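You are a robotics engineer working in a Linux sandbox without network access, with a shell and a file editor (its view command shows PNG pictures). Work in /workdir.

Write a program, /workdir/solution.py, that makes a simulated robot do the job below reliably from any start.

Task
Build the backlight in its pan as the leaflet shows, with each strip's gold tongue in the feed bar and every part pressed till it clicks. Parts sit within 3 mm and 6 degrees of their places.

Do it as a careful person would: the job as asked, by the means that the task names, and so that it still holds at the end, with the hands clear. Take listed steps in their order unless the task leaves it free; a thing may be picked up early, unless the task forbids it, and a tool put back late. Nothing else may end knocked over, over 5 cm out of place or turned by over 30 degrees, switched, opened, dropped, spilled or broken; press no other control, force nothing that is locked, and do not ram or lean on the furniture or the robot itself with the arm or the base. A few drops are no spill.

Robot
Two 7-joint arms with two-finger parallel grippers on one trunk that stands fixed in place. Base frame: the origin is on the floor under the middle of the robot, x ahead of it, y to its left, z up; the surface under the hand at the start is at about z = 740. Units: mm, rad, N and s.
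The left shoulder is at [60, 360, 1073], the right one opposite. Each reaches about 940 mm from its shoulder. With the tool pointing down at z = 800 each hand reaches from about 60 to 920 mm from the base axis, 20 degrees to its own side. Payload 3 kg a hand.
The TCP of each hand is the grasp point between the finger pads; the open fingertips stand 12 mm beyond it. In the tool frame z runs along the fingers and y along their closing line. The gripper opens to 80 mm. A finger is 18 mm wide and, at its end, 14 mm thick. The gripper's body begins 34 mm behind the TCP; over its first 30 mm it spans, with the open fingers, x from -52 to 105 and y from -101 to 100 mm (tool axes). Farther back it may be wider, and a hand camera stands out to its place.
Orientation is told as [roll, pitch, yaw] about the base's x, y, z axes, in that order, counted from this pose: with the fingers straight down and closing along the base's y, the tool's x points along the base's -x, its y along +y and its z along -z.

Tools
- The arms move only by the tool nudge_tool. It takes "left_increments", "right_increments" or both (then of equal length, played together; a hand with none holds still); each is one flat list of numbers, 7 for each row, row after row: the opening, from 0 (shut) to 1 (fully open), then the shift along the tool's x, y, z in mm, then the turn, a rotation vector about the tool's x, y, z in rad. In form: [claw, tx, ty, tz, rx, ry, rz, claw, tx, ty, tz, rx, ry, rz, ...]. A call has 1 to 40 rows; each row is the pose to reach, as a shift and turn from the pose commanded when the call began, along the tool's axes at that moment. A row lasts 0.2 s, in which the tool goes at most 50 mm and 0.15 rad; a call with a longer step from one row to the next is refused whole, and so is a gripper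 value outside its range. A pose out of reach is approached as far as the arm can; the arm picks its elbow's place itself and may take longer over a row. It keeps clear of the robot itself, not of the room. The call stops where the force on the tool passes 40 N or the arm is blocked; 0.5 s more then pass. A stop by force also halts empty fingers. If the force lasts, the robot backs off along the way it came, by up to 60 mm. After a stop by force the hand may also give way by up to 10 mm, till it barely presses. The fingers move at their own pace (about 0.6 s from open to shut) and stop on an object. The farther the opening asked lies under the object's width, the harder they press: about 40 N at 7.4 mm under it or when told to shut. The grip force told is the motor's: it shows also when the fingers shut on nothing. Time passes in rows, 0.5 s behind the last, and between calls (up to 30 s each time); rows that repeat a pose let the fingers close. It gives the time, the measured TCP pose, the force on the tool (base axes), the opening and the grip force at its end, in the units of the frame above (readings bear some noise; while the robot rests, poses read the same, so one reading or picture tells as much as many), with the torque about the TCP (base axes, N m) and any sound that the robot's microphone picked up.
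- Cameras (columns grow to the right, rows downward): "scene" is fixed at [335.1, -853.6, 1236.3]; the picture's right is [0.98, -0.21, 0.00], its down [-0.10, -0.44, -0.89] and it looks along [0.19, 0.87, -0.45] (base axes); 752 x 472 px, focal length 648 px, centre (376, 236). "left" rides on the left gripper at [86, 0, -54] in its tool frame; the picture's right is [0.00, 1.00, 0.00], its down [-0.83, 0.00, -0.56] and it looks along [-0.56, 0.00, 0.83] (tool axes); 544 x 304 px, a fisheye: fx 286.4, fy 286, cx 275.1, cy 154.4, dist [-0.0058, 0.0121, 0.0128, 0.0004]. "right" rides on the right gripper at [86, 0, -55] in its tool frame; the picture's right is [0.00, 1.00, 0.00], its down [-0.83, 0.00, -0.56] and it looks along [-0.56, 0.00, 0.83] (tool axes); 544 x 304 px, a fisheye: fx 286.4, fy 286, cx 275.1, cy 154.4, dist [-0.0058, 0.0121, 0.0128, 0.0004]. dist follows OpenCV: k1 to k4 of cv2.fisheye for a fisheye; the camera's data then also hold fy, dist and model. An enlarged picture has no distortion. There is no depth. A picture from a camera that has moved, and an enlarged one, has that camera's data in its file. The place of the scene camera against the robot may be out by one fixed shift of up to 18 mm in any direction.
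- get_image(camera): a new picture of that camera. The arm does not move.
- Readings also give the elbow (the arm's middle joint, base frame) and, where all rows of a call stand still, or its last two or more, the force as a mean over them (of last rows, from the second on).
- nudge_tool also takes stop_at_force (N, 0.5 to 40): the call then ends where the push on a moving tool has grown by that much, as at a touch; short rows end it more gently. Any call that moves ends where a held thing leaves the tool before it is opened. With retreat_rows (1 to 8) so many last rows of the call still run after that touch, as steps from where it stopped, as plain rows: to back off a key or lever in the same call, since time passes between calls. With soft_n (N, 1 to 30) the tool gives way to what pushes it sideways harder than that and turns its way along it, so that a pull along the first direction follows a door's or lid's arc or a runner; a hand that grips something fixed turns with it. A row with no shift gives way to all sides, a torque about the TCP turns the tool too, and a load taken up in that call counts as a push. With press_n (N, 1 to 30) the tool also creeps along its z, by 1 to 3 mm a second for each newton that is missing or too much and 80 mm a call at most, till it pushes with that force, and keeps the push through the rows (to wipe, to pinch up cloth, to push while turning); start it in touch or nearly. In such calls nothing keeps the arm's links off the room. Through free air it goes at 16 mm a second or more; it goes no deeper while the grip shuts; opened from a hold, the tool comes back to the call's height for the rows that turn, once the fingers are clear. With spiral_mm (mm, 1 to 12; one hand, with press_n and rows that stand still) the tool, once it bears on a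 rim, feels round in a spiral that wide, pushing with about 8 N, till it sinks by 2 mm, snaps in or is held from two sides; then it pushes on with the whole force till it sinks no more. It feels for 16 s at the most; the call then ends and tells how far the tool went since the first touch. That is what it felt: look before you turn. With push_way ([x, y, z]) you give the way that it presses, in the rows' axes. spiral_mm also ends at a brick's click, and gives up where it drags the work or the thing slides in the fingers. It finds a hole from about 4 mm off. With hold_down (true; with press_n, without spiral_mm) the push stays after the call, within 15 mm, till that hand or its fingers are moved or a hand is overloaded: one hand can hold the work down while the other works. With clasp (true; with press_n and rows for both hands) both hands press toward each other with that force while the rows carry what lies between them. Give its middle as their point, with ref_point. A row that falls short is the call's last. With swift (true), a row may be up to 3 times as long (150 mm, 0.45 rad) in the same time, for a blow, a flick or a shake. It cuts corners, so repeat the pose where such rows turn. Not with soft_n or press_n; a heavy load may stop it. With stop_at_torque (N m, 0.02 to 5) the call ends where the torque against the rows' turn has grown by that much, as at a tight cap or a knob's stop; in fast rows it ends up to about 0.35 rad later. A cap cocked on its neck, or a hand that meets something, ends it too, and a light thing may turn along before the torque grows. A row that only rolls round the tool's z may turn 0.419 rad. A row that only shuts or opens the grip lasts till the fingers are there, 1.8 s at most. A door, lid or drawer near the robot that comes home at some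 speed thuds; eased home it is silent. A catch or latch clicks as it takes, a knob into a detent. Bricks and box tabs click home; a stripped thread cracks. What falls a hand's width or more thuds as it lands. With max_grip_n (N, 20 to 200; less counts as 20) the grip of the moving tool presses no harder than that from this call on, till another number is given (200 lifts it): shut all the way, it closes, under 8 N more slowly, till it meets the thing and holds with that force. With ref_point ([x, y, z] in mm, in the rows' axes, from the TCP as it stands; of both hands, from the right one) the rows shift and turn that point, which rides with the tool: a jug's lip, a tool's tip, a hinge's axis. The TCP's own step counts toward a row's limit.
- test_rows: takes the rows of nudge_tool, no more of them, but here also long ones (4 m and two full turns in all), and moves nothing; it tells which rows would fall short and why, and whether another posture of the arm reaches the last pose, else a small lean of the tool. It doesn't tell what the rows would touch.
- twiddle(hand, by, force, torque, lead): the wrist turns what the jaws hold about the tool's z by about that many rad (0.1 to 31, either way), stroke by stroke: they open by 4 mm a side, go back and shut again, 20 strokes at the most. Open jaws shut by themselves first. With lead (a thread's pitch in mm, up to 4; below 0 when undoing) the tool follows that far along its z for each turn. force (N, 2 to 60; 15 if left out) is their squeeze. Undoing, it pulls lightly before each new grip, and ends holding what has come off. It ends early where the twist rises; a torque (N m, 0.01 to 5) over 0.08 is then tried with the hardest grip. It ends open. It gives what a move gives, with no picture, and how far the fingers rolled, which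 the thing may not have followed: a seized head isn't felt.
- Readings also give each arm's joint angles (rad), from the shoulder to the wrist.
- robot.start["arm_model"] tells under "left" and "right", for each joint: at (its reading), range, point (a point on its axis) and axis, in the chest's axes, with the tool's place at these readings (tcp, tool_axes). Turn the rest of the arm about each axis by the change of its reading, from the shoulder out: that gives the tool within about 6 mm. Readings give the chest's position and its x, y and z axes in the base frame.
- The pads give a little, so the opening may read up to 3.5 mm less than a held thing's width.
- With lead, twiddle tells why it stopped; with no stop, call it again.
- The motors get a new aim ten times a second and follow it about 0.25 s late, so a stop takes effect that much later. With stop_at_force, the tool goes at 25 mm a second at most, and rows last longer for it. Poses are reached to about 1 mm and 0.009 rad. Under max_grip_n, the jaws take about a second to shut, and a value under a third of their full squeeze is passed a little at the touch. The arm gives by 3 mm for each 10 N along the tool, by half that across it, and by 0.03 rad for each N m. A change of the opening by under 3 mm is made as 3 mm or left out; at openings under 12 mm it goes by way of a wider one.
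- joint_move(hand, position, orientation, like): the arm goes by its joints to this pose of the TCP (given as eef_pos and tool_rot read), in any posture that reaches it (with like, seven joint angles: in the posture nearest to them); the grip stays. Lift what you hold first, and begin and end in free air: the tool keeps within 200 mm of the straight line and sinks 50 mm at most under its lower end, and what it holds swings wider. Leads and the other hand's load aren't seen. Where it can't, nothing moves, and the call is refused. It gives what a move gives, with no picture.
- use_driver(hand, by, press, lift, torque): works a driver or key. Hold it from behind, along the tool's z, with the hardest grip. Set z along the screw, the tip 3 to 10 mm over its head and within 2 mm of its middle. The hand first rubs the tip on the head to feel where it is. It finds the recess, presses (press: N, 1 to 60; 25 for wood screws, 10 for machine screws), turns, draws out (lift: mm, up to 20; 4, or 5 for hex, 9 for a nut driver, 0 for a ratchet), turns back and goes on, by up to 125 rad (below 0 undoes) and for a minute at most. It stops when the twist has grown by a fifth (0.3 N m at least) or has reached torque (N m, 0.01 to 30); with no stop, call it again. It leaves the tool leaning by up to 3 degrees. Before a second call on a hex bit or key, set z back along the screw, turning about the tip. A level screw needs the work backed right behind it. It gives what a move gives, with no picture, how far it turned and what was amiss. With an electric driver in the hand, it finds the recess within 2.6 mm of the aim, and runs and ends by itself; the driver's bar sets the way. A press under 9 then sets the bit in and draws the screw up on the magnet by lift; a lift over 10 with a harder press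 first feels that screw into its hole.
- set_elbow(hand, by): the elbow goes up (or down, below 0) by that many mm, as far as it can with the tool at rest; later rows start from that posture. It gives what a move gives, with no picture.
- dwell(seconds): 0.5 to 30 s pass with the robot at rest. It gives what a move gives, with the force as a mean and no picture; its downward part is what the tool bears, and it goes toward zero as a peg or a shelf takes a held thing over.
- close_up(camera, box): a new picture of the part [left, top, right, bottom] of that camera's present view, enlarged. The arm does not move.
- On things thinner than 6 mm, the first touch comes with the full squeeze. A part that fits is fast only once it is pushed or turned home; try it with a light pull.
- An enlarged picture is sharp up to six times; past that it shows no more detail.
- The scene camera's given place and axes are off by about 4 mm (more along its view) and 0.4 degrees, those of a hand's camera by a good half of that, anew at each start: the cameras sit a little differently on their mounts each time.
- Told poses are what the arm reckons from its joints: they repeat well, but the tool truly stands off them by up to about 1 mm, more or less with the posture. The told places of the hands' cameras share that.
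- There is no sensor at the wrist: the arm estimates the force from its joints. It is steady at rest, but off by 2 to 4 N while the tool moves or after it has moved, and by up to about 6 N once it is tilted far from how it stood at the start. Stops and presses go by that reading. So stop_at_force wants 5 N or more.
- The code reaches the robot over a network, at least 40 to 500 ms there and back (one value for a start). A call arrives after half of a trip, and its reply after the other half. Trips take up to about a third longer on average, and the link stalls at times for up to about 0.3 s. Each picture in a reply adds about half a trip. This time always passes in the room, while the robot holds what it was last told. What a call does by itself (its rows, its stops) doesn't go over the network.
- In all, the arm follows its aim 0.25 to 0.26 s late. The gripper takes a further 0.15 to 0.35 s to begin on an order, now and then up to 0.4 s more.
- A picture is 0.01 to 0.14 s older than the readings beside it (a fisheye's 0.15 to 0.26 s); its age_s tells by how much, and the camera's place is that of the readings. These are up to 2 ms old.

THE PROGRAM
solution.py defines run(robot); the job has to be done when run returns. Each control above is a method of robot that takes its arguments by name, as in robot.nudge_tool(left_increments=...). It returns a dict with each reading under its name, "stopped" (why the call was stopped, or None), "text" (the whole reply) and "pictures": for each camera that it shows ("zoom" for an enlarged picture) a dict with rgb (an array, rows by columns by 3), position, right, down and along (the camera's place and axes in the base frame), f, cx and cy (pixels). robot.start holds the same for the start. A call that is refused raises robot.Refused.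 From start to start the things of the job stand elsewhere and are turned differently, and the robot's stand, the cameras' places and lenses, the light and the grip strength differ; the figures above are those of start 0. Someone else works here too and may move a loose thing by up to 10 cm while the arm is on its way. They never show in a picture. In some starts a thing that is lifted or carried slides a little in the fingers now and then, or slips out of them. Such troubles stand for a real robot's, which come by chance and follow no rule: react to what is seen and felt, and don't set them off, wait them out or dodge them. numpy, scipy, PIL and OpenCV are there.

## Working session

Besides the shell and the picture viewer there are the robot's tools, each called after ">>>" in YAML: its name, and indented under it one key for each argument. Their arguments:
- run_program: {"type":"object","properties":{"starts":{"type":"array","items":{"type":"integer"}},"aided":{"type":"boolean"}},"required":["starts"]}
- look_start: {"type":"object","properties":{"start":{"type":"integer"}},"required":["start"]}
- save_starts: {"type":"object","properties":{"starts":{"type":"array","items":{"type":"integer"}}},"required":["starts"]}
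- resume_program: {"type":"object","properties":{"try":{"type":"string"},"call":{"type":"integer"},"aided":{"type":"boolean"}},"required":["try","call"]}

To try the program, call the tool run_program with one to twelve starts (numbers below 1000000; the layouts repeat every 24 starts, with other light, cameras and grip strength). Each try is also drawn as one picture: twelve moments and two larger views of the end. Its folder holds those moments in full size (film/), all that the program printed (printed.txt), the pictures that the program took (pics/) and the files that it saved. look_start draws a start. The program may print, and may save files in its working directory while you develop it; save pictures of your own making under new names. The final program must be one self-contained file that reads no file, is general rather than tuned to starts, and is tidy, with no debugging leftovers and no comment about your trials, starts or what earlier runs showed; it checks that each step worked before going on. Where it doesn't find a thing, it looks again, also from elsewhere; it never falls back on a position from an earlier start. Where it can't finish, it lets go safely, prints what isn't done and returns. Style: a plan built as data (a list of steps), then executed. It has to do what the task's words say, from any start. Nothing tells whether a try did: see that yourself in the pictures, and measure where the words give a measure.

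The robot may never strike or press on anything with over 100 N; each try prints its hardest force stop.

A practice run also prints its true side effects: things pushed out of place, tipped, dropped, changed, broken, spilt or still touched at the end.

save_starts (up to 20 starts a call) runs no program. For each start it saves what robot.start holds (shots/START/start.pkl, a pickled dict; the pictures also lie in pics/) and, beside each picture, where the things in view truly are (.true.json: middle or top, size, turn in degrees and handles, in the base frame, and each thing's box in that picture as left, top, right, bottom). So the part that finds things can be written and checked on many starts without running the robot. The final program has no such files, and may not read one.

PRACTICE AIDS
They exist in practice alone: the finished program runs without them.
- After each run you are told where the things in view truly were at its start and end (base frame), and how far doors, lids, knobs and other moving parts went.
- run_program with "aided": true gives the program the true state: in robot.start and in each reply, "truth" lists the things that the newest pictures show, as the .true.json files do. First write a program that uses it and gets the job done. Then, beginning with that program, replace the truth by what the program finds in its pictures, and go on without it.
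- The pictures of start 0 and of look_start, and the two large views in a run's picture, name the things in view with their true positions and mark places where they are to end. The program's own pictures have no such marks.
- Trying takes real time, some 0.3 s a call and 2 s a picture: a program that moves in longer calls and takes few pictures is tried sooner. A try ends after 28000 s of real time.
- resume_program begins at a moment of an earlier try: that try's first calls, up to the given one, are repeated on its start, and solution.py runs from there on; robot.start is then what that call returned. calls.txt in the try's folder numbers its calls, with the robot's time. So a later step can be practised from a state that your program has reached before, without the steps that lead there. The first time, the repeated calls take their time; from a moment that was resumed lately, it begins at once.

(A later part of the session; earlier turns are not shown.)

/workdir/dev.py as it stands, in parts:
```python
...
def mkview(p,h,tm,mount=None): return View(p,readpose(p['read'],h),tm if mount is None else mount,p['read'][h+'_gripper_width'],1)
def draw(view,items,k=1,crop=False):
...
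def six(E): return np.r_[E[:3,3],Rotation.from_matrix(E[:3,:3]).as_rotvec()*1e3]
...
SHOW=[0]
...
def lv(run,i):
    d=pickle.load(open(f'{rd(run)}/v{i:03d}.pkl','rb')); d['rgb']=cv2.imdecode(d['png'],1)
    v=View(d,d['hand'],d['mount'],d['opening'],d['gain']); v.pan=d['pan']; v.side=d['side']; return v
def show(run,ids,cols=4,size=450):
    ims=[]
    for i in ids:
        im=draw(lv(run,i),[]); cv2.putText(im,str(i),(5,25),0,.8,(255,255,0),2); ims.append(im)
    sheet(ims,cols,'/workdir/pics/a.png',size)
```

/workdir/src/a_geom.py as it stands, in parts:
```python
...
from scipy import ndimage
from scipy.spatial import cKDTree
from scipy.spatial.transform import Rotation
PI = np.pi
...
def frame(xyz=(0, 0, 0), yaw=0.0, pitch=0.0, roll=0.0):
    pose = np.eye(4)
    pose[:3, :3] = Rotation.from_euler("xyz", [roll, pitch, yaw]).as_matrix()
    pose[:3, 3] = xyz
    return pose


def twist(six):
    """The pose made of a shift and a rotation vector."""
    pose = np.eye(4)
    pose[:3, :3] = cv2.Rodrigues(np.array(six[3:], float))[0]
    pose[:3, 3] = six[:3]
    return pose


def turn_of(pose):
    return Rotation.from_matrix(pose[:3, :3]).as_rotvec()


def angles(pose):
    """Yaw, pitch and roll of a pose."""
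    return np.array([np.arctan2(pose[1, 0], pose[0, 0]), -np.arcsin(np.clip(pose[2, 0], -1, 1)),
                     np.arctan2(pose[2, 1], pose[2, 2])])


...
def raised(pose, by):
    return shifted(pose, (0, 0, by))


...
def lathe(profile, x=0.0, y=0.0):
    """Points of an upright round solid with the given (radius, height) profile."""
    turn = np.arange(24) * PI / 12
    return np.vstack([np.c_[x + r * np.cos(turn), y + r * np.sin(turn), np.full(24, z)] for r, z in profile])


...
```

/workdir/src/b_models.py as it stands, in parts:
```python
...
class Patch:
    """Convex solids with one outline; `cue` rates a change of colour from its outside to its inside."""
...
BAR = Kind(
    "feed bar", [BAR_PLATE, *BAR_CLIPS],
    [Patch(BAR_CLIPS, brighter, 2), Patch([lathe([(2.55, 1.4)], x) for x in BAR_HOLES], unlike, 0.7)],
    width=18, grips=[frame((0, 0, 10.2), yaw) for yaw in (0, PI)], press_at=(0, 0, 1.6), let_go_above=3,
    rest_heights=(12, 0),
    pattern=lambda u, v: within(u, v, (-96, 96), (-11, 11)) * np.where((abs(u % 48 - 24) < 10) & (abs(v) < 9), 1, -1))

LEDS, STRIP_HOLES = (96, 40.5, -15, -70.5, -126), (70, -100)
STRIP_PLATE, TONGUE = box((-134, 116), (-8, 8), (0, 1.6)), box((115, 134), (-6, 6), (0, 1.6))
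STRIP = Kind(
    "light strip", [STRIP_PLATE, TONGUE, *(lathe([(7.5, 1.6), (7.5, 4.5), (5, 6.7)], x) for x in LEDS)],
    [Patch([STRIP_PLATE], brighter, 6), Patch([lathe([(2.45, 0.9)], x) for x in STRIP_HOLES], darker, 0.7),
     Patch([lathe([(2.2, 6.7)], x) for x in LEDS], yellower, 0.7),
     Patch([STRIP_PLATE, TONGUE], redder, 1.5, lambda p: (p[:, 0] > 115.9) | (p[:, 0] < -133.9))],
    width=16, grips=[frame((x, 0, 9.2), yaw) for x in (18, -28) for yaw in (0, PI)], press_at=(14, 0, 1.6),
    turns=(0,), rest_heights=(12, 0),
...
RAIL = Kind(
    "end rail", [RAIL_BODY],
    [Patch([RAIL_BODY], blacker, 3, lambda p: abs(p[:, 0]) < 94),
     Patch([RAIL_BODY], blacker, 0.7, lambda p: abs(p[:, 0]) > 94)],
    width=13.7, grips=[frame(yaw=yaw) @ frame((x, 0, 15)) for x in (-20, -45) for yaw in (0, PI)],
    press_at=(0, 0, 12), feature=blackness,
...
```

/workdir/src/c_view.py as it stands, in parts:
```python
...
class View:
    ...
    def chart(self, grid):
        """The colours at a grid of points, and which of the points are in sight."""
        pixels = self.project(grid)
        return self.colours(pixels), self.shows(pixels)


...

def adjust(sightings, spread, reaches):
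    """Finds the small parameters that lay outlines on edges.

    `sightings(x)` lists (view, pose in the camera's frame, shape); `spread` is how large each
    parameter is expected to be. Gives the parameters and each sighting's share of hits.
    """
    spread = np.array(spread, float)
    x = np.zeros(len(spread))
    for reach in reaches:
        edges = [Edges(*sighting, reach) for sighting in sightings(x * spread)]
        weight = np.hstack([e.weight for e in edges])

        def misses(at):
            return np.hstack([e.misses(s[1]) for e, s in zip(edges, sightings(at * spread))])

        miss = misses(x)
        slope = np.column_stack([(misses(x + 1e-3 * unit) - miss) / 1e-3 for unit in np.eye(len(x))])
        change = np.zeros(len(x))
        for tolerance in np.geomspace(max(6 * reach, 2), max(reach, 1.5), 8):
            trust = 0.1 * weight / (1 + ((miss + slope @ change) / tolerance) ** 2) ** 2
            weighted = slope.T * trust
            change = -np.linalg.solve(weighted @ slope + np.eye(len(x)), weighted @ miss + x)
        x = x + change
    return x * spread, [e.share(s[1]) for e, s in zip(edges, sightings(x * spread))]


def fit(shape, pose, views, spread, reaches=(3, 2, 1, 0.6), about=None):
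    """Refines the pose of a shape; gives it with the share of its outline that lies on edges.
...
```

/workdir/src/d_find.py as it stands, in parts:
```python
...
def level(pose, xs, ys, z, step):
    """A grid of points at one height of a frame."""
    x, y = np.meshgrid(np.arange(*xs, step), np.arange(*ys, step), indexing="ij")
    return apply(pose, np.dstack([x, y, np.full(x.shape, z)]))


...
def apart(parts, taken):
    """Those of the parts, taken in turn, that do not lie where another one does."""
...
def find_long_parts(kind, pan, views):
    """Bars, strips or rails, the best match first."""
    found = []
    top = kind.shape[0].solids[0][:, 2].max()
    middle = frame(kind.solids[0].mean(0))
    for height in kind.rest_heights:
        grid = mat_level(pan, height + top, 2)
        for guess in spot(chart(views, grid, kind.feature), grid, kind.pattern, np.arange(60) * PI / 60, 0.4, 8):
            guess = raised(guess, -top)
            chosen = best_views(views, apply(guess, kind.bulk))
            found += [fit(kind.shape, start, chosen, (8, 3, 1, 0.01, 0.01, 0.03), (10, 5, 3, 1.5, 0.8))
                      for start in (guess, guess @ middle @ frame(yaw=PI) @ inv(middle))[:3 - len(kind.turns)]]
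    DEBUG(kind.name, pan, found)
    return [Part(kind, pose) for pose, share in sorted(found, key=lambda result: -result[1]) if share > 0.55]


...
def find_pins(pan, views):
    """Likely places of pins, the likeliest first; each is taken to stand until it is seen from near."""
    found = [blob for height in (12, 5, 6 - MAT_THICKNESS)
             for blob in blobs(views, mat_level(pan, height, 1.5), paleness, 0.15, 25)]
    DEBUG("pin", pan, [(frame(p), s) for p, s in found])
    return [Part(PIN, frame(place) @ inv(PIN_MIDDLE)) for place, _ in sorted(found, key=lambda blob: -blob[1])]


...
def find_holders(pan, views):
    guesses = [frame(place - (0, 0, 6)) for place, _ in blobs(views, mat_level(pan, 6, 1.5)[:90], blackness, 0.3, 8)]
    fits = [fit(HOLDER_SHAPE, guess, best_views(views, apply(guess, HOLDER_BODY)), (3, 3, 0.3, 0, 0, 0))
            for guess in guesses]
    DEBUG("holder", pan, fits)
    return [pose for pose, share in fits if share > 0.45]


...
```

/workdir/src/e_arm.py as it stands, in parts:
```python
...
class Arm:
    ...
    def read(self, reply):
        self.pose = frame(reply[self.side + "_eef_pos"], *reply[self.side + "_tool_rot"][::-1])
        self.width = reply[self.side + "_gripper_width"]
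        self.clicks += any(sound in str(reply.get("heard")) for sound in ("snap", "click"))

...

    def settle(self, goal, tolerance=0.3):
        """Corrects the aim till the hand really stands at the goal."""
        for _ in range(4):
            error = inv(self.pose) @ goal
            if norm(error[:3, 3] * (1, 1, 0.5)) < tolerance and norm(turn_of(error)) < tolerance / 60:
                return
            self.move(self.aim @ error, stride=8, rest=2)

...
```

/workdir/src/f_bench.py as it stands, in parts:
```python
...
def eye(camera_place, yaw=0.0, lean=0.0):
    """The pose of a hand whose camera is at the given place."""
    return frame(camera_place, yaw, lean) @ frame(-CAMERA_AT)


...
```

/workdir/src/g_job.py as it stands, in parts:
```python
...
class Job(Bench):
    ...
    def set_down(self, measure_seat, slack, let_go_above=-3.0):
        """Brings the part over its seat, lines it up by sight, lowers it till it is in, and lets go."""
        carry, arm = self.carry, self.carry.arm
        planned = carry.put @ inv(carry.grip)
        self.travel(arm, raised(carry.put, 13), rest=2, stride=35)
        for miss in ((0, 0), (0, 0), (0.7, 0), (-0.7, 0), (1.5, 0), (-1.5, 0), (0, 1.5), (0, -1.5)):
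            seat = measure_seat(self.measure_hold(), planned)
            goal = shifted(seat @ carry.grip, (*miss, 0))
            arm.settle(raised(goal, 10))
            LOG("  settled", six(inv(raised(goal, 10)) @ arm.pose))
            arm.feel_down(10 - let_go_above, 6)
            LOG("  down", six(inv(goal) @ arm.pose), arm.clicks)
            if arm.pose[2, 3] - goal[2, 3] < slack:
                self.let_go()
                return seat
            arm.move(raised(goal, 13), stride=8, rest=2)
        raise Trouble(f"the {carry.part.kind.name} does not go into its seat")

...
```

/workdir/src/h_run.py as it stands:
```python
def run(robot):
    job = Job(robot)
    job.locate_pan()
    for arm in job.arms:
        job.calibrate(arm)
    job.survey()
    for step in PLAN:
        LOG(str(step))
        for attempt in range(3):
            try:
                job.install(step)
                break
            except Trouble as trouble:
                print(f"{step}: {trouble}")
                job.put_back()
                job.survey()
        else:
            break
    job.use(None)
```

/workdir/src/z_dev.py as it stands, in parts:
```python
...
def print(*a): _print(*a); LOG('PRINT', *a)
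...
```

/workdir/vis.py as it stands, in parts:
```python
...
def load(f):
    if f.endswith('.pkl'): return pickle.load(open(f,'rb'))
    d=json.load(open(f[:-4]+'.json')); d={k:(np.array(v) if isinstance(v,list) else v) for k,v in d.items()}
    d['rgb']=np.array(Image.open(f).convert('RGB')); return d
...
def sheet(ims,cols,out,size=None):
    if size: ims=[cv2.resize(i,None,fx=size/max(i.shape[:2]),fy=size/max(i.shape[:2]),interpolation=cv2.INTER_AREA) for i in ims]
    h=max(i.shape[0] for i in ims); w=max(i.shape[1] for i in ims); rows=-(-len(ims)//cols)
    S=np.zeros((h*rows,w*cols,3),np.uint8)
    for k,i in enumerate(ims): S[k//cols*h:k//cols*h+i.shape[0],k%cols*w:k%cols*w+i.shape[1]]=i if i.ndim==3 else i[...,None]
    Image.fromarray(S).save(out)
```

```bash
cd /workdir; cut -c1-170 runs/012*/log.txt | tr -s ' '
```

```text
[v5 c12] calibrated right [-0.39 -0.73 0.71 -0. 0.01 0. 0.75 1.29 -0.21 0. 0. 0. ] [0.72 0.74 0.79 0.77 0.81 1. ] [582. -96. 752.] [584.95 -89.61 751.79
[v9 c21] calibrated left [-0.07 0.27 -0.07 0. 0. -0. 0.07 -0.1 0.08 0. 0. 0. ] [0.84 0.84 0.86 0.88 0.98 0.98] [584.95 -89.61 751.79] [585.12 -89.5 7
[v15 c34] feed bar at (0, 126) of the pan
[v15 c34] option 0.71 right [-166.19 131.42 26.16 1.58 -0.03] [ 0. 126. 18.1 0. -0. ]
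[v16 c37] pre [-1.97 -0.16 2. -0.08 -2.92 -3.06] 0.37
[v16 c37] PRINT feed bar at (0, 126) of the pan: the feed bar is no longer where it was seen
[v22 c50] option 0.71 left [-165.95 131.4 25.74 -1.57 0.03] [ 0. 126. 18.1 0. -0. ]
[v23 c53] pre [ 0.15 -0.28 -1.13 0.05 0.89 -1.63] 0.83
[v23 c56] gripped 16.8 [ 0.49 -0.13 0.23 -2.29 5.67 2.45]
[v24 c59] hold [ 1.35 0.05 -1.76 -0.34 -31.12 2.27] 0.75
[v24 c59] pan [ 0.08 -0.06 0.28 0. 0. -1.44] 0.88
[v24 c63] settled [-0.09 0.21 -0.25 -0.41 1.88 3.3 ]
[v24 c64] down [ 0.21 0.31 2.86 -2.41 1.87 3.3 ] 0
[v24 c69] press 20 0.7 1
[v24 c70] light strip at (72, -2) of the pan
[v24 c71] option 1.78 right [-23.42 239.8 21.61 0. 0. ] [ 72. -30. 20.7 1.57 -0. ]
[v25 c74] pre [-0.61 0.21 0.98 0.03 -1.27 -1.33] 0.86
[v25 c77] gripped 14.8 [-0.2 -0.08 -0.52 4.56 9. 0.33]
[v26 c80] hold [-0.8 0.1 0.87 0.04 7.5 -0.47] 0.75
[v26 c80] pan [-0.34 0.16 -0.07 0. 0. -1.68] 0.73
[v26 c81] settled [-0.04 0.15 -0.33 2.05 -1.5 2. ]
[v26 c82] down [-0.21 -0.05 3.57 0.05 3.5 2. ] 0
[v27 c84] hold [ 0.06 0.02 0.1 0.07 16.62 0.21] 0.72
[v27 c84] pan [-0.24 0.43 0.02 0. 0. -2.47] 0.7
[v27 c88] settled [-0.05 0.77 -0.01 3.01 0.12 -4.01]
[v27 c89] down [-0.47 0.17 3.4 1.97 5.12 -6.01] 0
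[v28 c91] hold [ 0.03 0.02 0.09 -0.01 12.71 2.02] 0.73
[v28 c91] pan [-0.44 0.38 0.14 0. 0. -1.76] 0.71
[v28 c95] settled [ 0.45 -0.3 0.44 0.27 -1.17 6.31]
[v28 c96] down [-0.03 -0.1 6.36 0.18 3.83 4.31] 0
[v29 c98] hold [ 0.05 -0.04 0.16 0.08 17.97 -3.57] 0.72
[v29 c98] pan [-0.21 0.23 -0.09 0. 0. -3.05] 0.75
[v29 c102] settled [-0.04 -0.21 0.56 -9.35 2.76 7.03]
[v29 c103] down [-0.47 -0.41 3.69 -8.42 5.77 6.04] 0
[v30 c105] hold [ 0.01 -0.01 0.04 0.18 12.37 1.79] 0.7
[v30 c105] pan [-0.07 0.3 0.13 0. 0. -2.74] 0.75
[v30 c109] settled [-0.36 0.32 -0.41 -2.76 1.17 -1.49]
[v30 c110] down [ 0.42 -0.18 9.66 -4.76 -0.83 -1.5 ] 0
[v31 c112] hold [-0.01 -0. 0.01 0.21 0.17 -0.37] 0.72
[v31 c112] pan [ 0.36 0.19 0.16 0. 0. -0.28] 0.74
[v31 c116] settled [-0.14 0.55 -0.04 0.27 -3.66 -4.32]
[v31 c117] down [ 0.05 0.24 7.16 0.16 3.34 -6.31] 0
[v32 c119] hold [ 0.15 -0. 0.17 0.06 30.42 -1.93] 0.73
[v32 c119] pan [0.25 0.43 0.01 0. 0. 0.07] 0.65
[v32 c123] settled [ 0.21 0.33 0.56 1.03 -2.25 2.35]
[v32 c124] down [1.25 0.03 8.1 0.83 3.76 0.36] 0
[v33 c126] hold [ 0.14 0.01 0.07 0.12 17.69 0.1 ] 0.75
[v33 c126] pan [ 0.32 0.37 -0.08 0. 0. -0.85] 0.78
[v33 c130] settled [-0.13 0.02 0.17 1.29 -3.55 3.35]
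[v33 c131] down [ 0.64 -0.49 3.4 1.28 1.45 3.35] 0
[v33 c132] PRINT light strip at (72, -2) of the pan: the light strip does not go into its seat
[v39 c150] option 1.77 right [-24.95 240.48 21.77 -0. 0. ] [ 72. -30. 20.7 1.57 -0. ]
[v40 c153] pre [-0.9 -0.03 0.6 -0.01 -0.46 -0.72] 0.87
[v40 c156] gripped 14.8 [-0.29 -0.11 0.18 -0.71 4.7 1.84]
[v41 c159] hold [-0.23 0.07 1.1 0.1 5.64 1.38] 0.83
[v41 c159] pan [ 0.57 0.23 -0.01 0. 0. -0.31] 0.77
[v41 c163] settled [-0.13 -0.37 0.04 -4.92 0.64 -2.51]
[v41 c164] down [-0.41 0.13 3.84 0.09 -1.36 -0.51] 0
[v42 c166] hold [-0.09 0.03 0.39 0.09 14.17 1.39] 0.73
[v42 c166] pan [ 0.38 0.39 -0. 0. 0. -1.78] 0.71
[v42 c170] settled [ -0.18 -0.33 0.23 -1.83 -10.19 0.34]
[v42 c171] down [-0.61 0.07 4.14 -1.78 -3.2 2.34] 0
[v43 c173] hold [ 0.05 -0.01 0.14 0.04 20.7 -0.44] 0.74
[v43 c173] pan [ 0.39 0.17 0.38 0. 0. -0.35] 0.79
[v43 c177] settled [-0.75 0.77 -0.28 -4.77 0.51 0.48]
[v43 c178] down [-0.78 0.36 3.82 -4.73 7.5 1.49] 0
[v44 c180] hold [ 0.03 -0.02 0.1 0.22 9.5 -0.26] 0.72
[v44 c180] pan [ 0.42 0.24 0.11 0. 0. -0.98] 0.74
[v44 c181] settled [ 0.02 0.18 -0.15 2.54 1.01 1.83]
[v44 c182] down [-0.45 -0.62 4.28 2.54 3.01 1.83] 0
[v45 c184] hold [-0.03 0.02 0.06 0.06 10.9 0.57] 0.72
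[v45 c184] pan [ 0.12 0.24 -0.07 0. 0. -0.86] 0.76
[v45 c188] settled [ 0.1 -0. -0.01 0.43 3.9 -0.72]
[v45 c189] down [ 0.83 0.09 8.76 -1.45 3.9 1.28] 0
[v46 c191] hold [ 0.09 -0. 0.06 0.02 11.3 -1.5 ] 0.74
[v46 c191] pan [ 0.34 0.25 -0.08 0. 0. -0.23] 0.8
[v46 c195] settled [ 0.18 0.61 0.16 -3.24 -1.8 2.12]
[v46 c196] down [-0.22 -0.59 7.11 -3.39 0.21 0.13] 0
[v47 c198] hold [ 0.05 0. 0.11 0.07 18.35 0.34] 0.74
[v47 c198] pan [ 0.43 0.33 0.03 0. 0. -0.14] 0.75
[v47 c202] settled [ 0.12 -0.5 -0.04 -4.23 -0.45 1.36]
[v47 c203] down [ 0.84 -0.8 8.93 -1.42 -3.44 -0.63] 0
[v48 c205] hold [ 0.16 -0.01 0.1 0.08 21.5 -1.19] 0.74
[v48 c205] pan [0.58 0.31 0.04 0. 0. 0.3 ] 0.71
[v48 c209] settled [-0.37 0.55 -0.59 -1.3 0.06 -1.26]
[v48 c210] down [ 0.79 0.05 4.31 -1.19 4.06 -0.27] 0
[v48 c211] PRINT light strip at (72, -2) of the pan: the light strip does not go into its seat
[v54 c229] option 1.77 right [-25.63 240.73 21.62 0. 0. ] [ 72. -30. 20.7 1.57 -0. ]
[v55 c232] pre [-0.54 -0.56 0.71 0.03 -1.35 -0.52] 0.83
[v55 c237] gripped 14.8 [ 0.24 0.49 -0.06 -4.2 -0.91 1.31]
[v56 c240] hold [-0.42 0.08 0.95 0.08 7.67 0.24] 0.77
[v56 c240] pan [ 0.27 0.17 -0.23 0. 0. -0.59] 0.79
[v56 c244] settled [ 0.03 -0.06 0.61 0.06 2.67 -3.37]
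[v56 c245] down [ 0.06 -0.26 4.11 -1.93 3.68 -1.37] 0
[v57 c247] hold [0. 0.03 0.11 0.09 7. 0.75] 0.74
[v57 c247] pan [ 0.28 0.17 -0.01 0. 0. -1.24] 0.76
[v57 c251] settled [-0.17 0.58 -0.39 -2.87 -3.33 -1.97]
[v57 c252] down [ 0.09 0.38 3.9 -3.86 2.67 -1.96] 0
[v58 c254] hold [-0. 0.01 0.1 0.09 9.33 0.62] 0.74
[v58 c254] pan [ 0.22 0.43 -0.31 0. 0. -0.92] 0.81
[v58 c257] settled [-0.03 0.22 0.11 0.2 3. -1.68]
[v58 c258] down [-0.39 0.72 6.02 0.2 3. -1.68] 0
[v59 c260] hold [ 0.06 -0.01 -0.01 0.05 3.31 -0.14] 0.74
[v59 c260] pan [ 0.46 0.15 0.07 0. 0. -0.84] 0.74
[v59 c261] settled [ 0.21 -0.05 0.1 4.24 -0.7 -1.89]
[v59 c262] down [ 0.02 -0.45 3.91 1.24 1.3 -1.89] 0
[v60 c264] hold [ 0.03 0.02 0.02 0.01 8.28 -0.04] 0.72
[v60 c264] pan [ 0.17 0.17 -0.03 0. 0. -0.84] 0.77
[v60 c268] settled [ 0.1 0.18 -0.56 0.24 -2.42 -1.94]
[v60 c269] down [-0.08 -0.12 8.35 0.24 -2.42 -1.94] 0
[v61 c271] hold [-0.01 -0.04 0.13 0.09 2.04 -2.21] 0.73
[v61 c271] pan [ 0.2 0.28 -0.05 0. 0. -0.8 ] 0.75
[v61 c275] settled [ 1.07 0.57 -0.45 -4.61 -2.38 -2.19]
[v61 c276] down [ 0.9 0.27 8.26 -4.67 2.63 -4.18] 0
[v62 c278] hold [ 0.06 0.02 0.12 0.01 15.69 0.05] 0.73
[v62 c278] pan [ 0.2 0.27 0.06 0. 0. -1.34] 0.75
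[v62 c282] settled [-0.33 0.39 0.22 -1.34 3.31 3.4 ]
[v62 c283] down [ 0.43 0.09 8.79 -1.35 6.31 3.4 ] 0
[v63 c285] hold [ 0.02 0.01 0.04 -0.02 6.13 0.39] 0.73
[v63 c285] pan [ 0.31 0.09 0.16 0. 0. -1.2 ] 0.78
[v63 c289] settled [ 0.44 -0.29 -0.18 2.64 6.45 3.64]
[v63 c290] down [ 1.27 -0.39 3.78 2.64 8.45 3.63] 0
[v63 c291] PRINT light strip at (72, -2) of the pan: the light strip does not go into its seat
```

```bash
cd /workdir && cat > t3.py <<'E'
from dev import *
show('012',[16,24,26,41],2,760)
E
python3 t3.py; sed -n 34,84p runs/012*/calls.txt | awk '{printf "%s:%s ", $1,$2}'
```

```text
34:67.9 35:73.8 36:78.5 37:78.8 38:83.0 39:83.3 40:85.7 41:85.9 42:88.2 43:88.3 44:91.2 45:95.3 46:95.5 47:98.0 48:98.3 49:100.5 50:100.7 51:106.7 52:111.4 53:111.6 54:113.3 55:115.2 56:117.1 57:118.4 58:122.5 59:122.8 60:124.2 61:125.6 62:126.9 63:128.2 64:129.7 65:131.4 66:132.7 67:134.6 68:136.1 69:141.1 70:142.2 71:146.1 72:146.3 73:151.9 74:152.1 75:153.8 76:155.7 77:157.6 78:158.9 79:163.1 80:163.3 81:164.8 82:166.8 83:168.3 84:168.5 
```

View /workdir/pics/a.png

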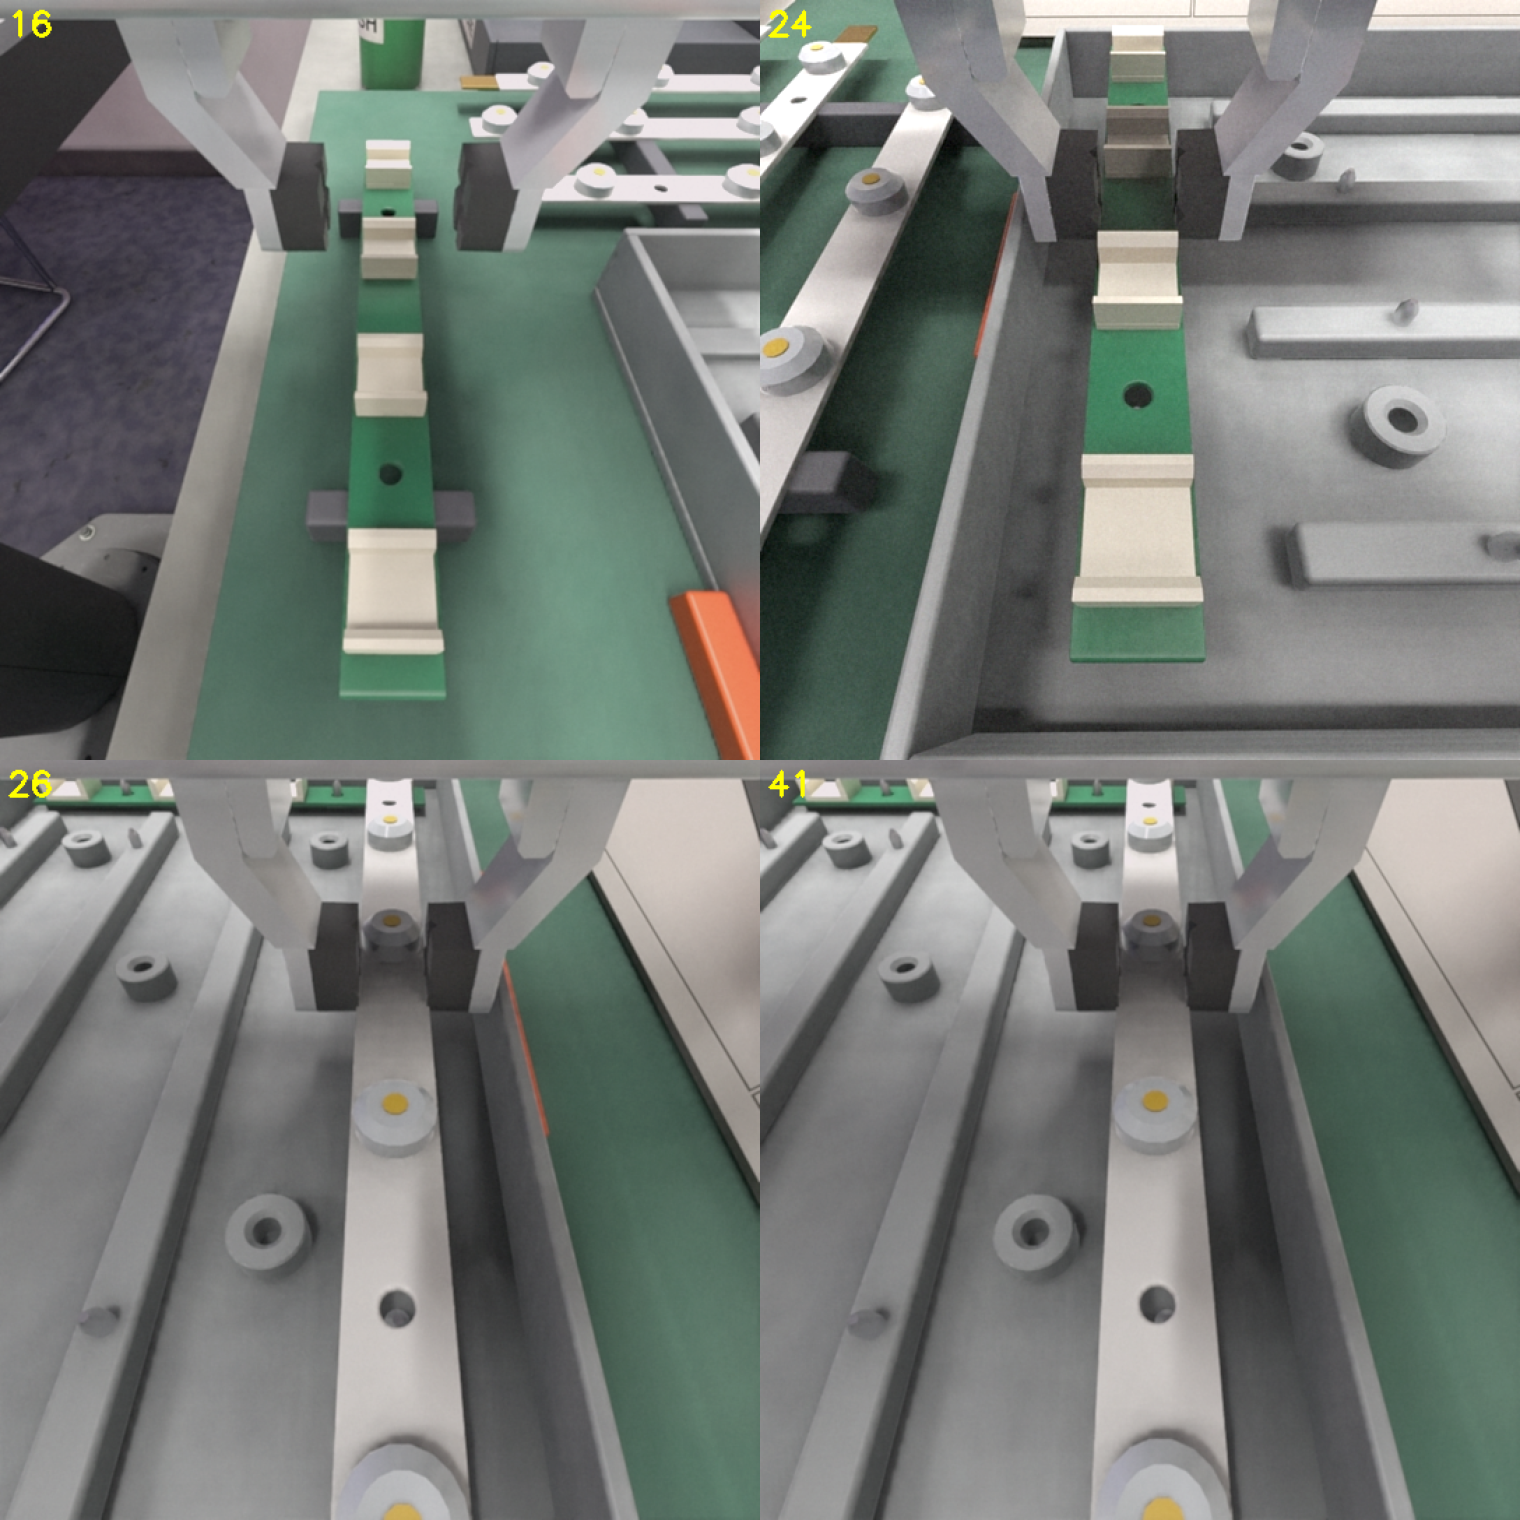

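```bash
cd /workdir && python3 - <<'E'
s=open('src/c_view.py').read()
old=s[s.index("        change = np.zeros(len(x))"):s.index("    return x * spread, [")]
new='''        swell = block_diag(*(part[:, None] for e in edges for part in np.split(SWELL / e.noise, e.cuts)))
        slope, start = np.hstack([slope, swell]), np.r_[x, np.zeros(swell.shape[1])]
        change = np.zeros(len(start))
        for tolerance in np.geomspace(max(6 * reach, 2), max(reach, 1.5), 8):
            trust = 0.1 * weight / (1 + ((miss + slope @ change) / tolerance) ** 2) ** 2
            weighted = slope.T * trust
            change = -np.linalg.solve(weighted @ slope + np.eye(len(start)), weighted @ miss + start)
        x = x + change[:len(x)]
'''
s=s.replace(old,new).replace("def adjust(","SWELL = 0.7  # pixels by which blur and glare make a patch look larger or smaller\n\n\ndef adjust(")
open('src/c_view.py','w').write(s)
s=open('src/a_geom.py').read()
s=s.replace("from scipy.spatial import cKDTree","from scipy.linalg import block_diag\nfrom scipy.spatial import cKDTree")
open('src/a_geom.py','w').write(s)
E
cat > t5.py <<'E'
from dev import *
import dev
ims=[]
for sw in (0,.7):
  dev.SWELL=sw
  for i in (25,40,55,26,41,56,27,28,42):
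    v=lv('012',i); pan=v.pan
    if i in(25,40,55): p0=pan@frame((4,240,12))
    else:
        p0=v.hand_pose@frame((28,0,-9.2)); 
    p,sh=fit(STRIP.shape,p0,[v],(3,2,2,.005,.03,.02),(5,3,2,1,.6),p0@frame((-28,0,0)))
    e=frame((28,0,0))@inv(p0)@p@frame((-28,0,0))
    print(sw,i,six(e),round(sh,2),'hand pitch',angles(v.hand_pose)[1].round(3))
    if sw and i in(25,26,27,41): ims.append(draw(v,[(p,STRIP.shape)],2,True))
  for i in (16,23):
    v=lv('012',i); p0=v.pan@frame((-166,130,12),PI/2); p,sh=fit(BAR.shape,p0,[v],(3,2,2,.005,.03,.02)); print('bar',six(inv(p0)@p),sh)
  v=lv('012',24); p0=v.hand_pose@frame((0,0,-12.5)); p,sh=fit(BAR.shape,p0,[v],(3,2,2,.005,.03,.02)); print('bar',six(inv(p0)@p),sh)
sheet(ims,4,'pics/a.png')
E
python3 t5.py
```

```text
0 25 [-0.23  0.05  1.88  0.02  6.82 -0.78] 0.86 hand pitch -0.0
0 40 [ 1.15  0.42 -0.25  0.05  1.16 -4.24] 0.85 hand pitch -0.0
0 55 [ 0.81  0.16 -0.39  0.04  0.68 -1.57] 0.81 hand pitch 0.005
0 26 [-0.64  0.14  1.48  0.05 -0.25 -0.6 ] 0.75 hand pitch -0.0
0 41 [-0.13  0.15  1.28  0.05  5.52 -0.37] 0.74 hand pitch -0.0
0 56 [-0.79  0.12  1.1   0.09  9.73 -1.06] 0.74 hand pitch 0.002
0 27 [-0.66  0.15  1.52  0.04 15.28 -0.48] 0.73 hand pitch -0.004
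0 28 [-0.7   0.17  1.58 -0.04 27.4   1.55] 0.73 hand pitch -0.028
0 42 [-0.17  0.15  1.33  0.11 15.52  0.91] 0.73 hand pitch -0.009
bar [-0.13 -0.01  0.37 -0.36  0.45 -2.94] 0.9756637168141593
bar [ 0.37 -0.31  0.5   0.13  1.31 -0.34] 0.931800692574067
bar [  1.74   0.04  -0.12   0.13 -41.09   0.  ] 0.7981366459627328
0.7 25 [-0.28  0.06  2.04  0.1   8.08 -0.75] 0.87 hand pitch -0.0
0.7 40 [ 1.18  0.42 -0.32  0.3   0.9  -4.09] 0.86 hand pitch -0.0
0.7 55 [ 0.85  0.14 -0.44  0.29  0.1  -1.72] 0.81 hand pitch 0.005
0.7 26 [-0.57  0.06  1.36 -0.05 -2.19 -1.67] 0.79 hand pitch -0.0
0.7 41 [-0.05  0.05  1.14 -0.05  3.16 -1.62] 0.79 hand pitch -0.0
0.7 56 [-0.73  0.03  1.   -0.04  7.86 -2.19] 0.75 hand pitch 0.002
0.7 27 [-0.58  0.03  1.39 -0.03 12.92 -2.09] 0.78 hand pitch -0.004
0.7 28 [-0.59  0.03  1.38  0.06 24.37 -0.21] 0.81 hand pitch -0.028
0.7 42 [-0.1   0.02  1.21  0.06 13.47 -0.88] 0.74 hand pitch -0.009
bar [-0.06 -0.02  0.33 -0.45 -1.04 -2.96] 0.9756637168141593
bar [ 0.34 -0.31  0.48  0.11  1.55 -0.38] 0.934013081954598
bar [  1.81   0.05  -0.15   0.27 -41.71  -0.1 ] 0.7575155279503105
```

View /workdir/pics/a.png

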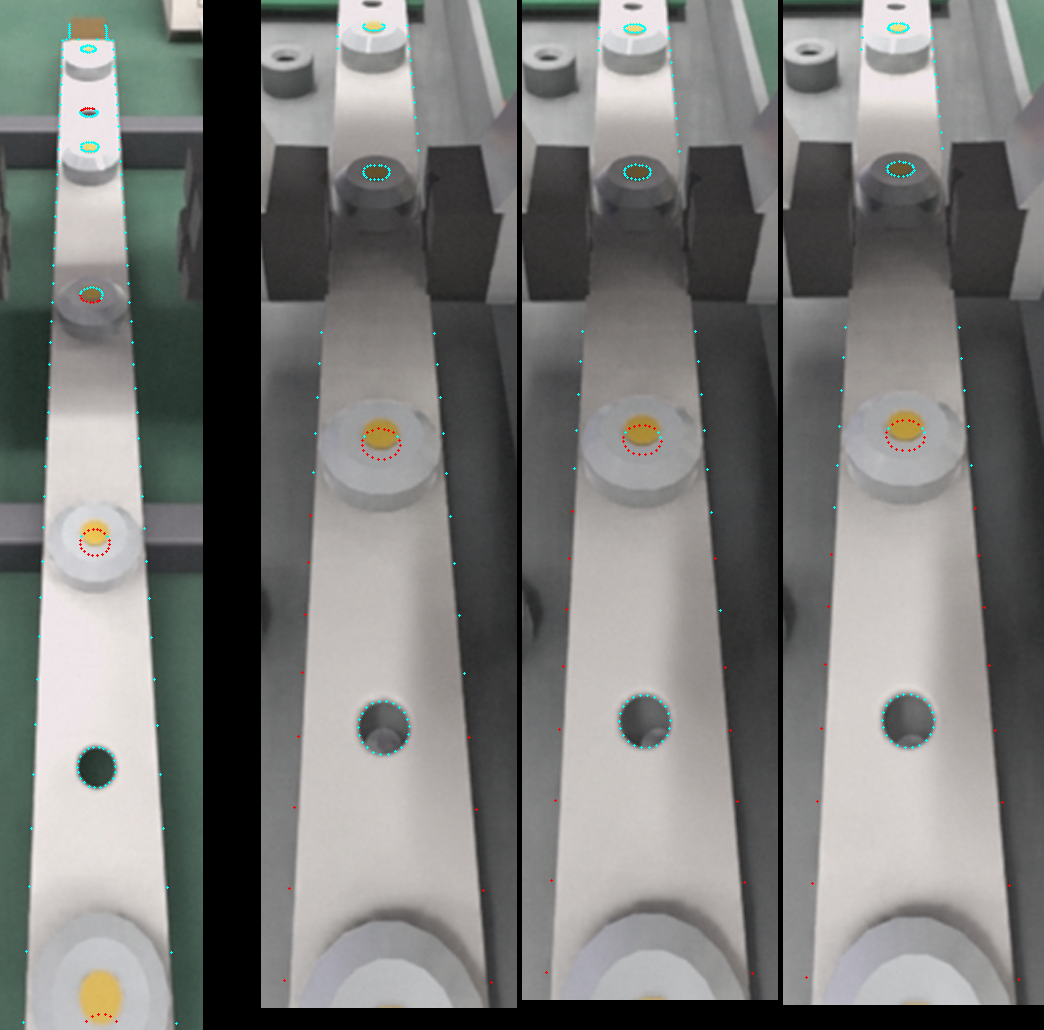

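```bash
cd /workdir && cat > t5.py <<'E'
from dev import *
C=pickle.load(open('cal.pkl','rb')); d='runs/009_start15/'
cases=[]
for name,h,G in (('strip0','left',frame((18,0,-9.2),PI)),('strip1','right',frame((-18,0,-9.2))),('strip2','left',frame((-26,0,-9.2),PI))):
    M=lv('012',24 if h=='left' else 25); M=inv(M.hand_pose)@M.camera
    for tag in ('pre','up'):
        v=mkview(load(d+f'{name}_{tag}.pkl'),h,M); cases.append((v,v.hand_pose@raised(G,-25 if tag=='pre' else 0)))
v=lv('012',25); cases.append((v,v.pan@frame((4,240,12))))
v=lv('012',26); cases.append((v,v.hand_pose@frame((28,0,-9.2))))
for r in('011','012'):
  v=lv(r,12); cases+=[(v,v.pan@frame((4,240,12))),(v,v.pan@frame((4,194,12),PI))]
  v=lv(r,15); cases+=[(v,v.pan@frame((4,-194,12)))]
F=[[Patch([lathe([(2.2,6.7)],x)],yellower,.5)] for x in LEDS]+[[Patch([lathe([(2.45,.9)],x)],darker,.5)] for x in STRIP_HOLES]
F+=[[Patch([STRIP_PLATE,TONGUE],redder,.7,f)] for f in (lambda p:p[:,0]>133.9,lambda p:abs(p[:,0]-116)<.05,lambda p:p[:,0]<-133.9)]
side=[Patch([STRIP_PLATE],brighter,4,lambda p:abs(p[:,0]+9)<124)]
def S(x):
    o=[]
    for i,(v,p) in enumerate(cases):
        T=inv(v.camera)@p@twist(x[11+6*i:17+6*i]); o.append((v,T,side))
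        for j,f in enumerate(F):
            Q=np.eye(4); Q[0,3]=x[j]; Q[2,3]=x[10]*(j<5); o.append((v,T@Q,f))
    return o
import dev; dev.SWELL=.3
x,sh=adjust(S,[2]*11+[.6,1,.3,.001,.002,.01]*len(cases),(3,2.5,2,1,.6))
print(x[:5]+LEDS,x[5:7]+STRIP_HOLES,x[7:10]+[134,116,-134],x[10]+6.7); print(x[11:].reshape(-1,6)*[1,1,1,1e3,1e3,1e3])
# pegs
V=[lv(r,i) for r in('011','012') for i in range(2,10)]
M={(r,lv(r,i).side):inv(lv(r,i).hand_pose)@lv(r,i).camera for r in('011','012') for i in (10,15)}
ims=[]
for k,v in enumerate(V):
    r=('011','012')[k//8]; v.camera=v.hand_pose@M[r,v.side]; v.pan=lv(r,12).pan
for (px,py,z) in ((24,68,18.5),(-24,-102,18.5),(-48,126,15)):
    for v in V[:8]:
        c,_=v.chart(level(v.pan,(px-6,px+6.01),(py-6,py+6.01),z,.075)); c=np.clip((c-c.mean())*2.5+128,0,255).astype(np.uint8)[::-1,::-1].copy(); cv2.circle(c,(80,80),12,(255,0,0)); ims.append(c)
sheet(ims,8,'pics/a.png')
E
python3 t5.py
```

```text
[  95.19   40.51  -14.13  -68.77 -123.34] [  70.16 -100.33] [ 133.98  115.84 -134.13] 7.477316388734982
[[-0.33 -0.77  0.35  0.01 -1.27  6.04]
 [-0.13 -0.17  0.38  0.08 -0.62  6.13]
 [ 0.35  0.77 -0.19 -0.    0.62 -0.34]
 [ 0.69  0.07  0.54 -0.04 -2.45 -3.86]
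 [-0.47 -1.03  0.1   0.02  0.92  2.35]
 [ 0.31 -0.07  0.2   0.03  3.03 -1.69]
 [ 0.47 -0.03  0.3   0.   -0.25 -1.15]
 [ 0.03 -0.04 -0.16 -0.   -1.52 -1.8 ]
 [ 0.74  0.04 -0.04  0.01  0.02 -1.13]
 [-0.59  0.04 -0.07 -0.    0.02 -1.1 ]
 [-0.52  0.26 -0.07 -0.01  0.34  7.41]
 [ 0.66  0.11 -0.05 -0.    0.41 -0.68]
 [-0.51  0.01 -0.07  0.   -0.2  -0.79]
 [-0.36 -0.36 -0.06 -0.01 -0.01 -0.74]]
```

View /workdir/pics/a.png

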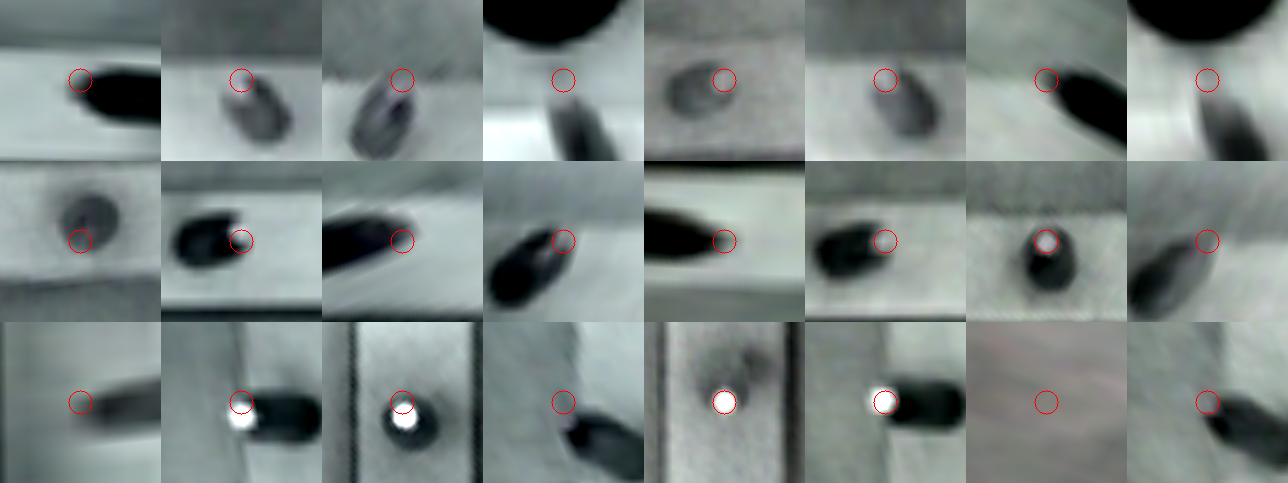

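```bash
cd /workdir && python3 - <<'E'
s=open('src/b_models.py').read()
s=s.replace("(96, 40.5, -15, -70.5, -126)","(95, 40.5, -14, -68.5, -123)").replace("(2.2, 6.7)","(2.2, 7.6)").replace("(7.5, 4.5), (5, 6.7)","(7.5, 5), (5, 7.6)")
s=s.replace("for x in (18, -28) for yaw","for x in (18, -32) for yaw")
open('src/b_models.py','w').write(s)
s=open('src/d_find.py').read()
s=s.replace("(8, 3, 1, 0.01, 0.01, 0.03)","(8, 3, 0, 0, 0, 0.03)")
open('src/d_find.py','w').write(s)
s=open('src/e_arm.py').read()
s=s.replace("def settle(self, goal, tolerance=0.3)","def settle(self, goal, tolerance=0.35)").replace("norm(turn_of(error)) < tolerance / 60","norm(turn_of(error) * (0.3, 0.5, 1)) < tolerance / 70")
open('src/e_arm.py','w').write(s)
s=open('src/c_view.py').read()
s=s.replace("SWELL = 0.7","SWELL = 0.5")
open('src/c_view.py','w').write(s)
s=open('src/g_job.py').read()
s=s.replace("((0, 0), (0, 0), (0.7, 0), (-0.7, 0), (1.5, 0), (-1.5, 0), (0, 1.5), (0, -1.5))","((0, 0), (0, 0), (0.8, 0), (-0.8, 0))")
open('src/g_job.py','w').write(s)
s=open('src/h_run.py').read()
s=s.replace("range(3)","range(2)")
open('src/h_run.py','w').write(s)
E
cat > t6.py <<'E'
from dev import *
import sys
SHOW[0]=6
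for r in sys.argv[1:]:
  r,_,a=r.partition(':'); a=int(a or 10)
  V=[lv(r,i) for i in range(a,a+6)]; pan=V[0].pan; L=[]
  for k in (STRIP,BAR,RAIL): L+=apart(find_long_parts(k,pan,V),L)
  L+=apart(find_pins(pan,V),L); find_holders(pan,V)
  print([(p.kind.name[-4:],*(inv(pan)@p.pose)[:3,3].round().astype(int).tolist()) for p in L])
E
python3 t6.py 011 012; ./build.sh
```

```text
light strip [  5 286  12] -180 1.00 | [   3 -194   12] 1 1.00 | [  5 240  12] 0 1.00 | [  5 194  12] -180 1.00 | [  4 192   0] -180 0.53 | [ 14 288   0] -180 0.53
feed bar [-166  130   12] 90 0.93 | [ 60 265  12] 88 0.35 | [ 66 264   0] 90 0.32 | [-79 217  12] 87 0.27 | [-77 265  12] 89 0.26 | [ 65 216   0] 90 0.23
end rail [   2 -242    0] 1 0.94 | [  80 -278    0] 5 0.83 | [ -93 -317    0] 1 0.35 | [  95 -316    0] 1 0.32 | [ 56 318   0] 0 0.19 | [-24 319   0] 1 0.14
pin [-134  -55   12] 0 0.86 | [-126 -154   12] 0 0.85 | [-111 -271   12] 0 0.82 | [-110 -273    5] 0 0.75 | [-132  -55    5] 0 0.72 | [-165  200    5] 0 0.71
holder [-166  -82    0] 0 0.76 | [-166  -35    0] 0 0.75 | [-167 -219    0] 0 0.63 | [-167 -173    0] 0 0.54 | [-166 -127    0] 0 0.50 | [-178   73    0] 0 0.23
[('trip', 5, 286, 12), ('trip', 3, -194, 12), ('trip', 5, 240, 12), ('trip', 5, 194, 12), (' bar', -166, 130, 12), ('rail', 2, -242, 0), ('rail', 80, -278, 0), (' pin', -134, -55, 0), (' pin', -126, -154, 0), (' pin', -111, -271, 0), (' pin', -219, -134, -7), (' pin', -197, 82, 0), (' pin', 105, 335, -7), (' pin', 202, -127, -18), (' pin', 114, -138, -18), (' pin', 150, 288, -18), (' pin', 97, 58, -18)]
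light strip [  5 286  12] -180 1.00 | [  5 240  12] 0 1.00 | [  5 194  12] -180 1.00 | [   4 -194   12] 0 1.00 | [ 14 288   0] -180 0.54 | [  4 192   0] -180 0.52
feed bar [-166  130   12] 90 0.91 | [ 60 265  12] 90 0.42 | [ 96 264   0] 88 0.32 | [ 58 216  12] 88 0.31 | [ 65 264   0] 90 0.28 | [-84 264  12] 98 0.26
end rail [   1 -242    0] 0 0.95 | [   1 -289    0] 0 0.86 | [ 97 -10   0] 90 0.46 | [97 -4  0] 90 0.46 | [ 97 -26   0] 90 0.45 | [97 -8  0] 90 0.45
pin [-150    7   12] 0 0.84 | [-123 -144   12] 0 0.83 | [-150    7    5] 0 0.79 | [-165  202   12] 0 0.77 | [-167  200    5] 0 0.75 | [-174 -115   12] 0 0.72
holder [-167 -219    0] 0 0.75 | [-167 -173    0] 0 0.68 | [-166  -35    0] 0 0.61 | [-166  -81    0] 0 0.60 | [-166 -127    0] 0 0.51 | [-181  185    0] 0 0.23
[('trip', 5, 286, 12), ('trip', 5, 240, 12), ('trip', 5, 194, 12), ('trip', 4, -194, 12), (' bar', -166, 130, 12), ('rail', 1, -242, 0), ('rail', 1, -289, 0), (' pin', -150, 7, 0), (' pin', -123, -144, 0), (' pin', -174, -115, 0), (' pin', -130, -292, 0), (' pin', -203, -124, 0), (' pin', 206, -130, -18), (' pin', 187, -136, 0), (' pin', 117, 38, -18), (' pin', 206, -157, -18), (' pin', 117, -5, -18), (' pin', 150, 288, -18)]
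```

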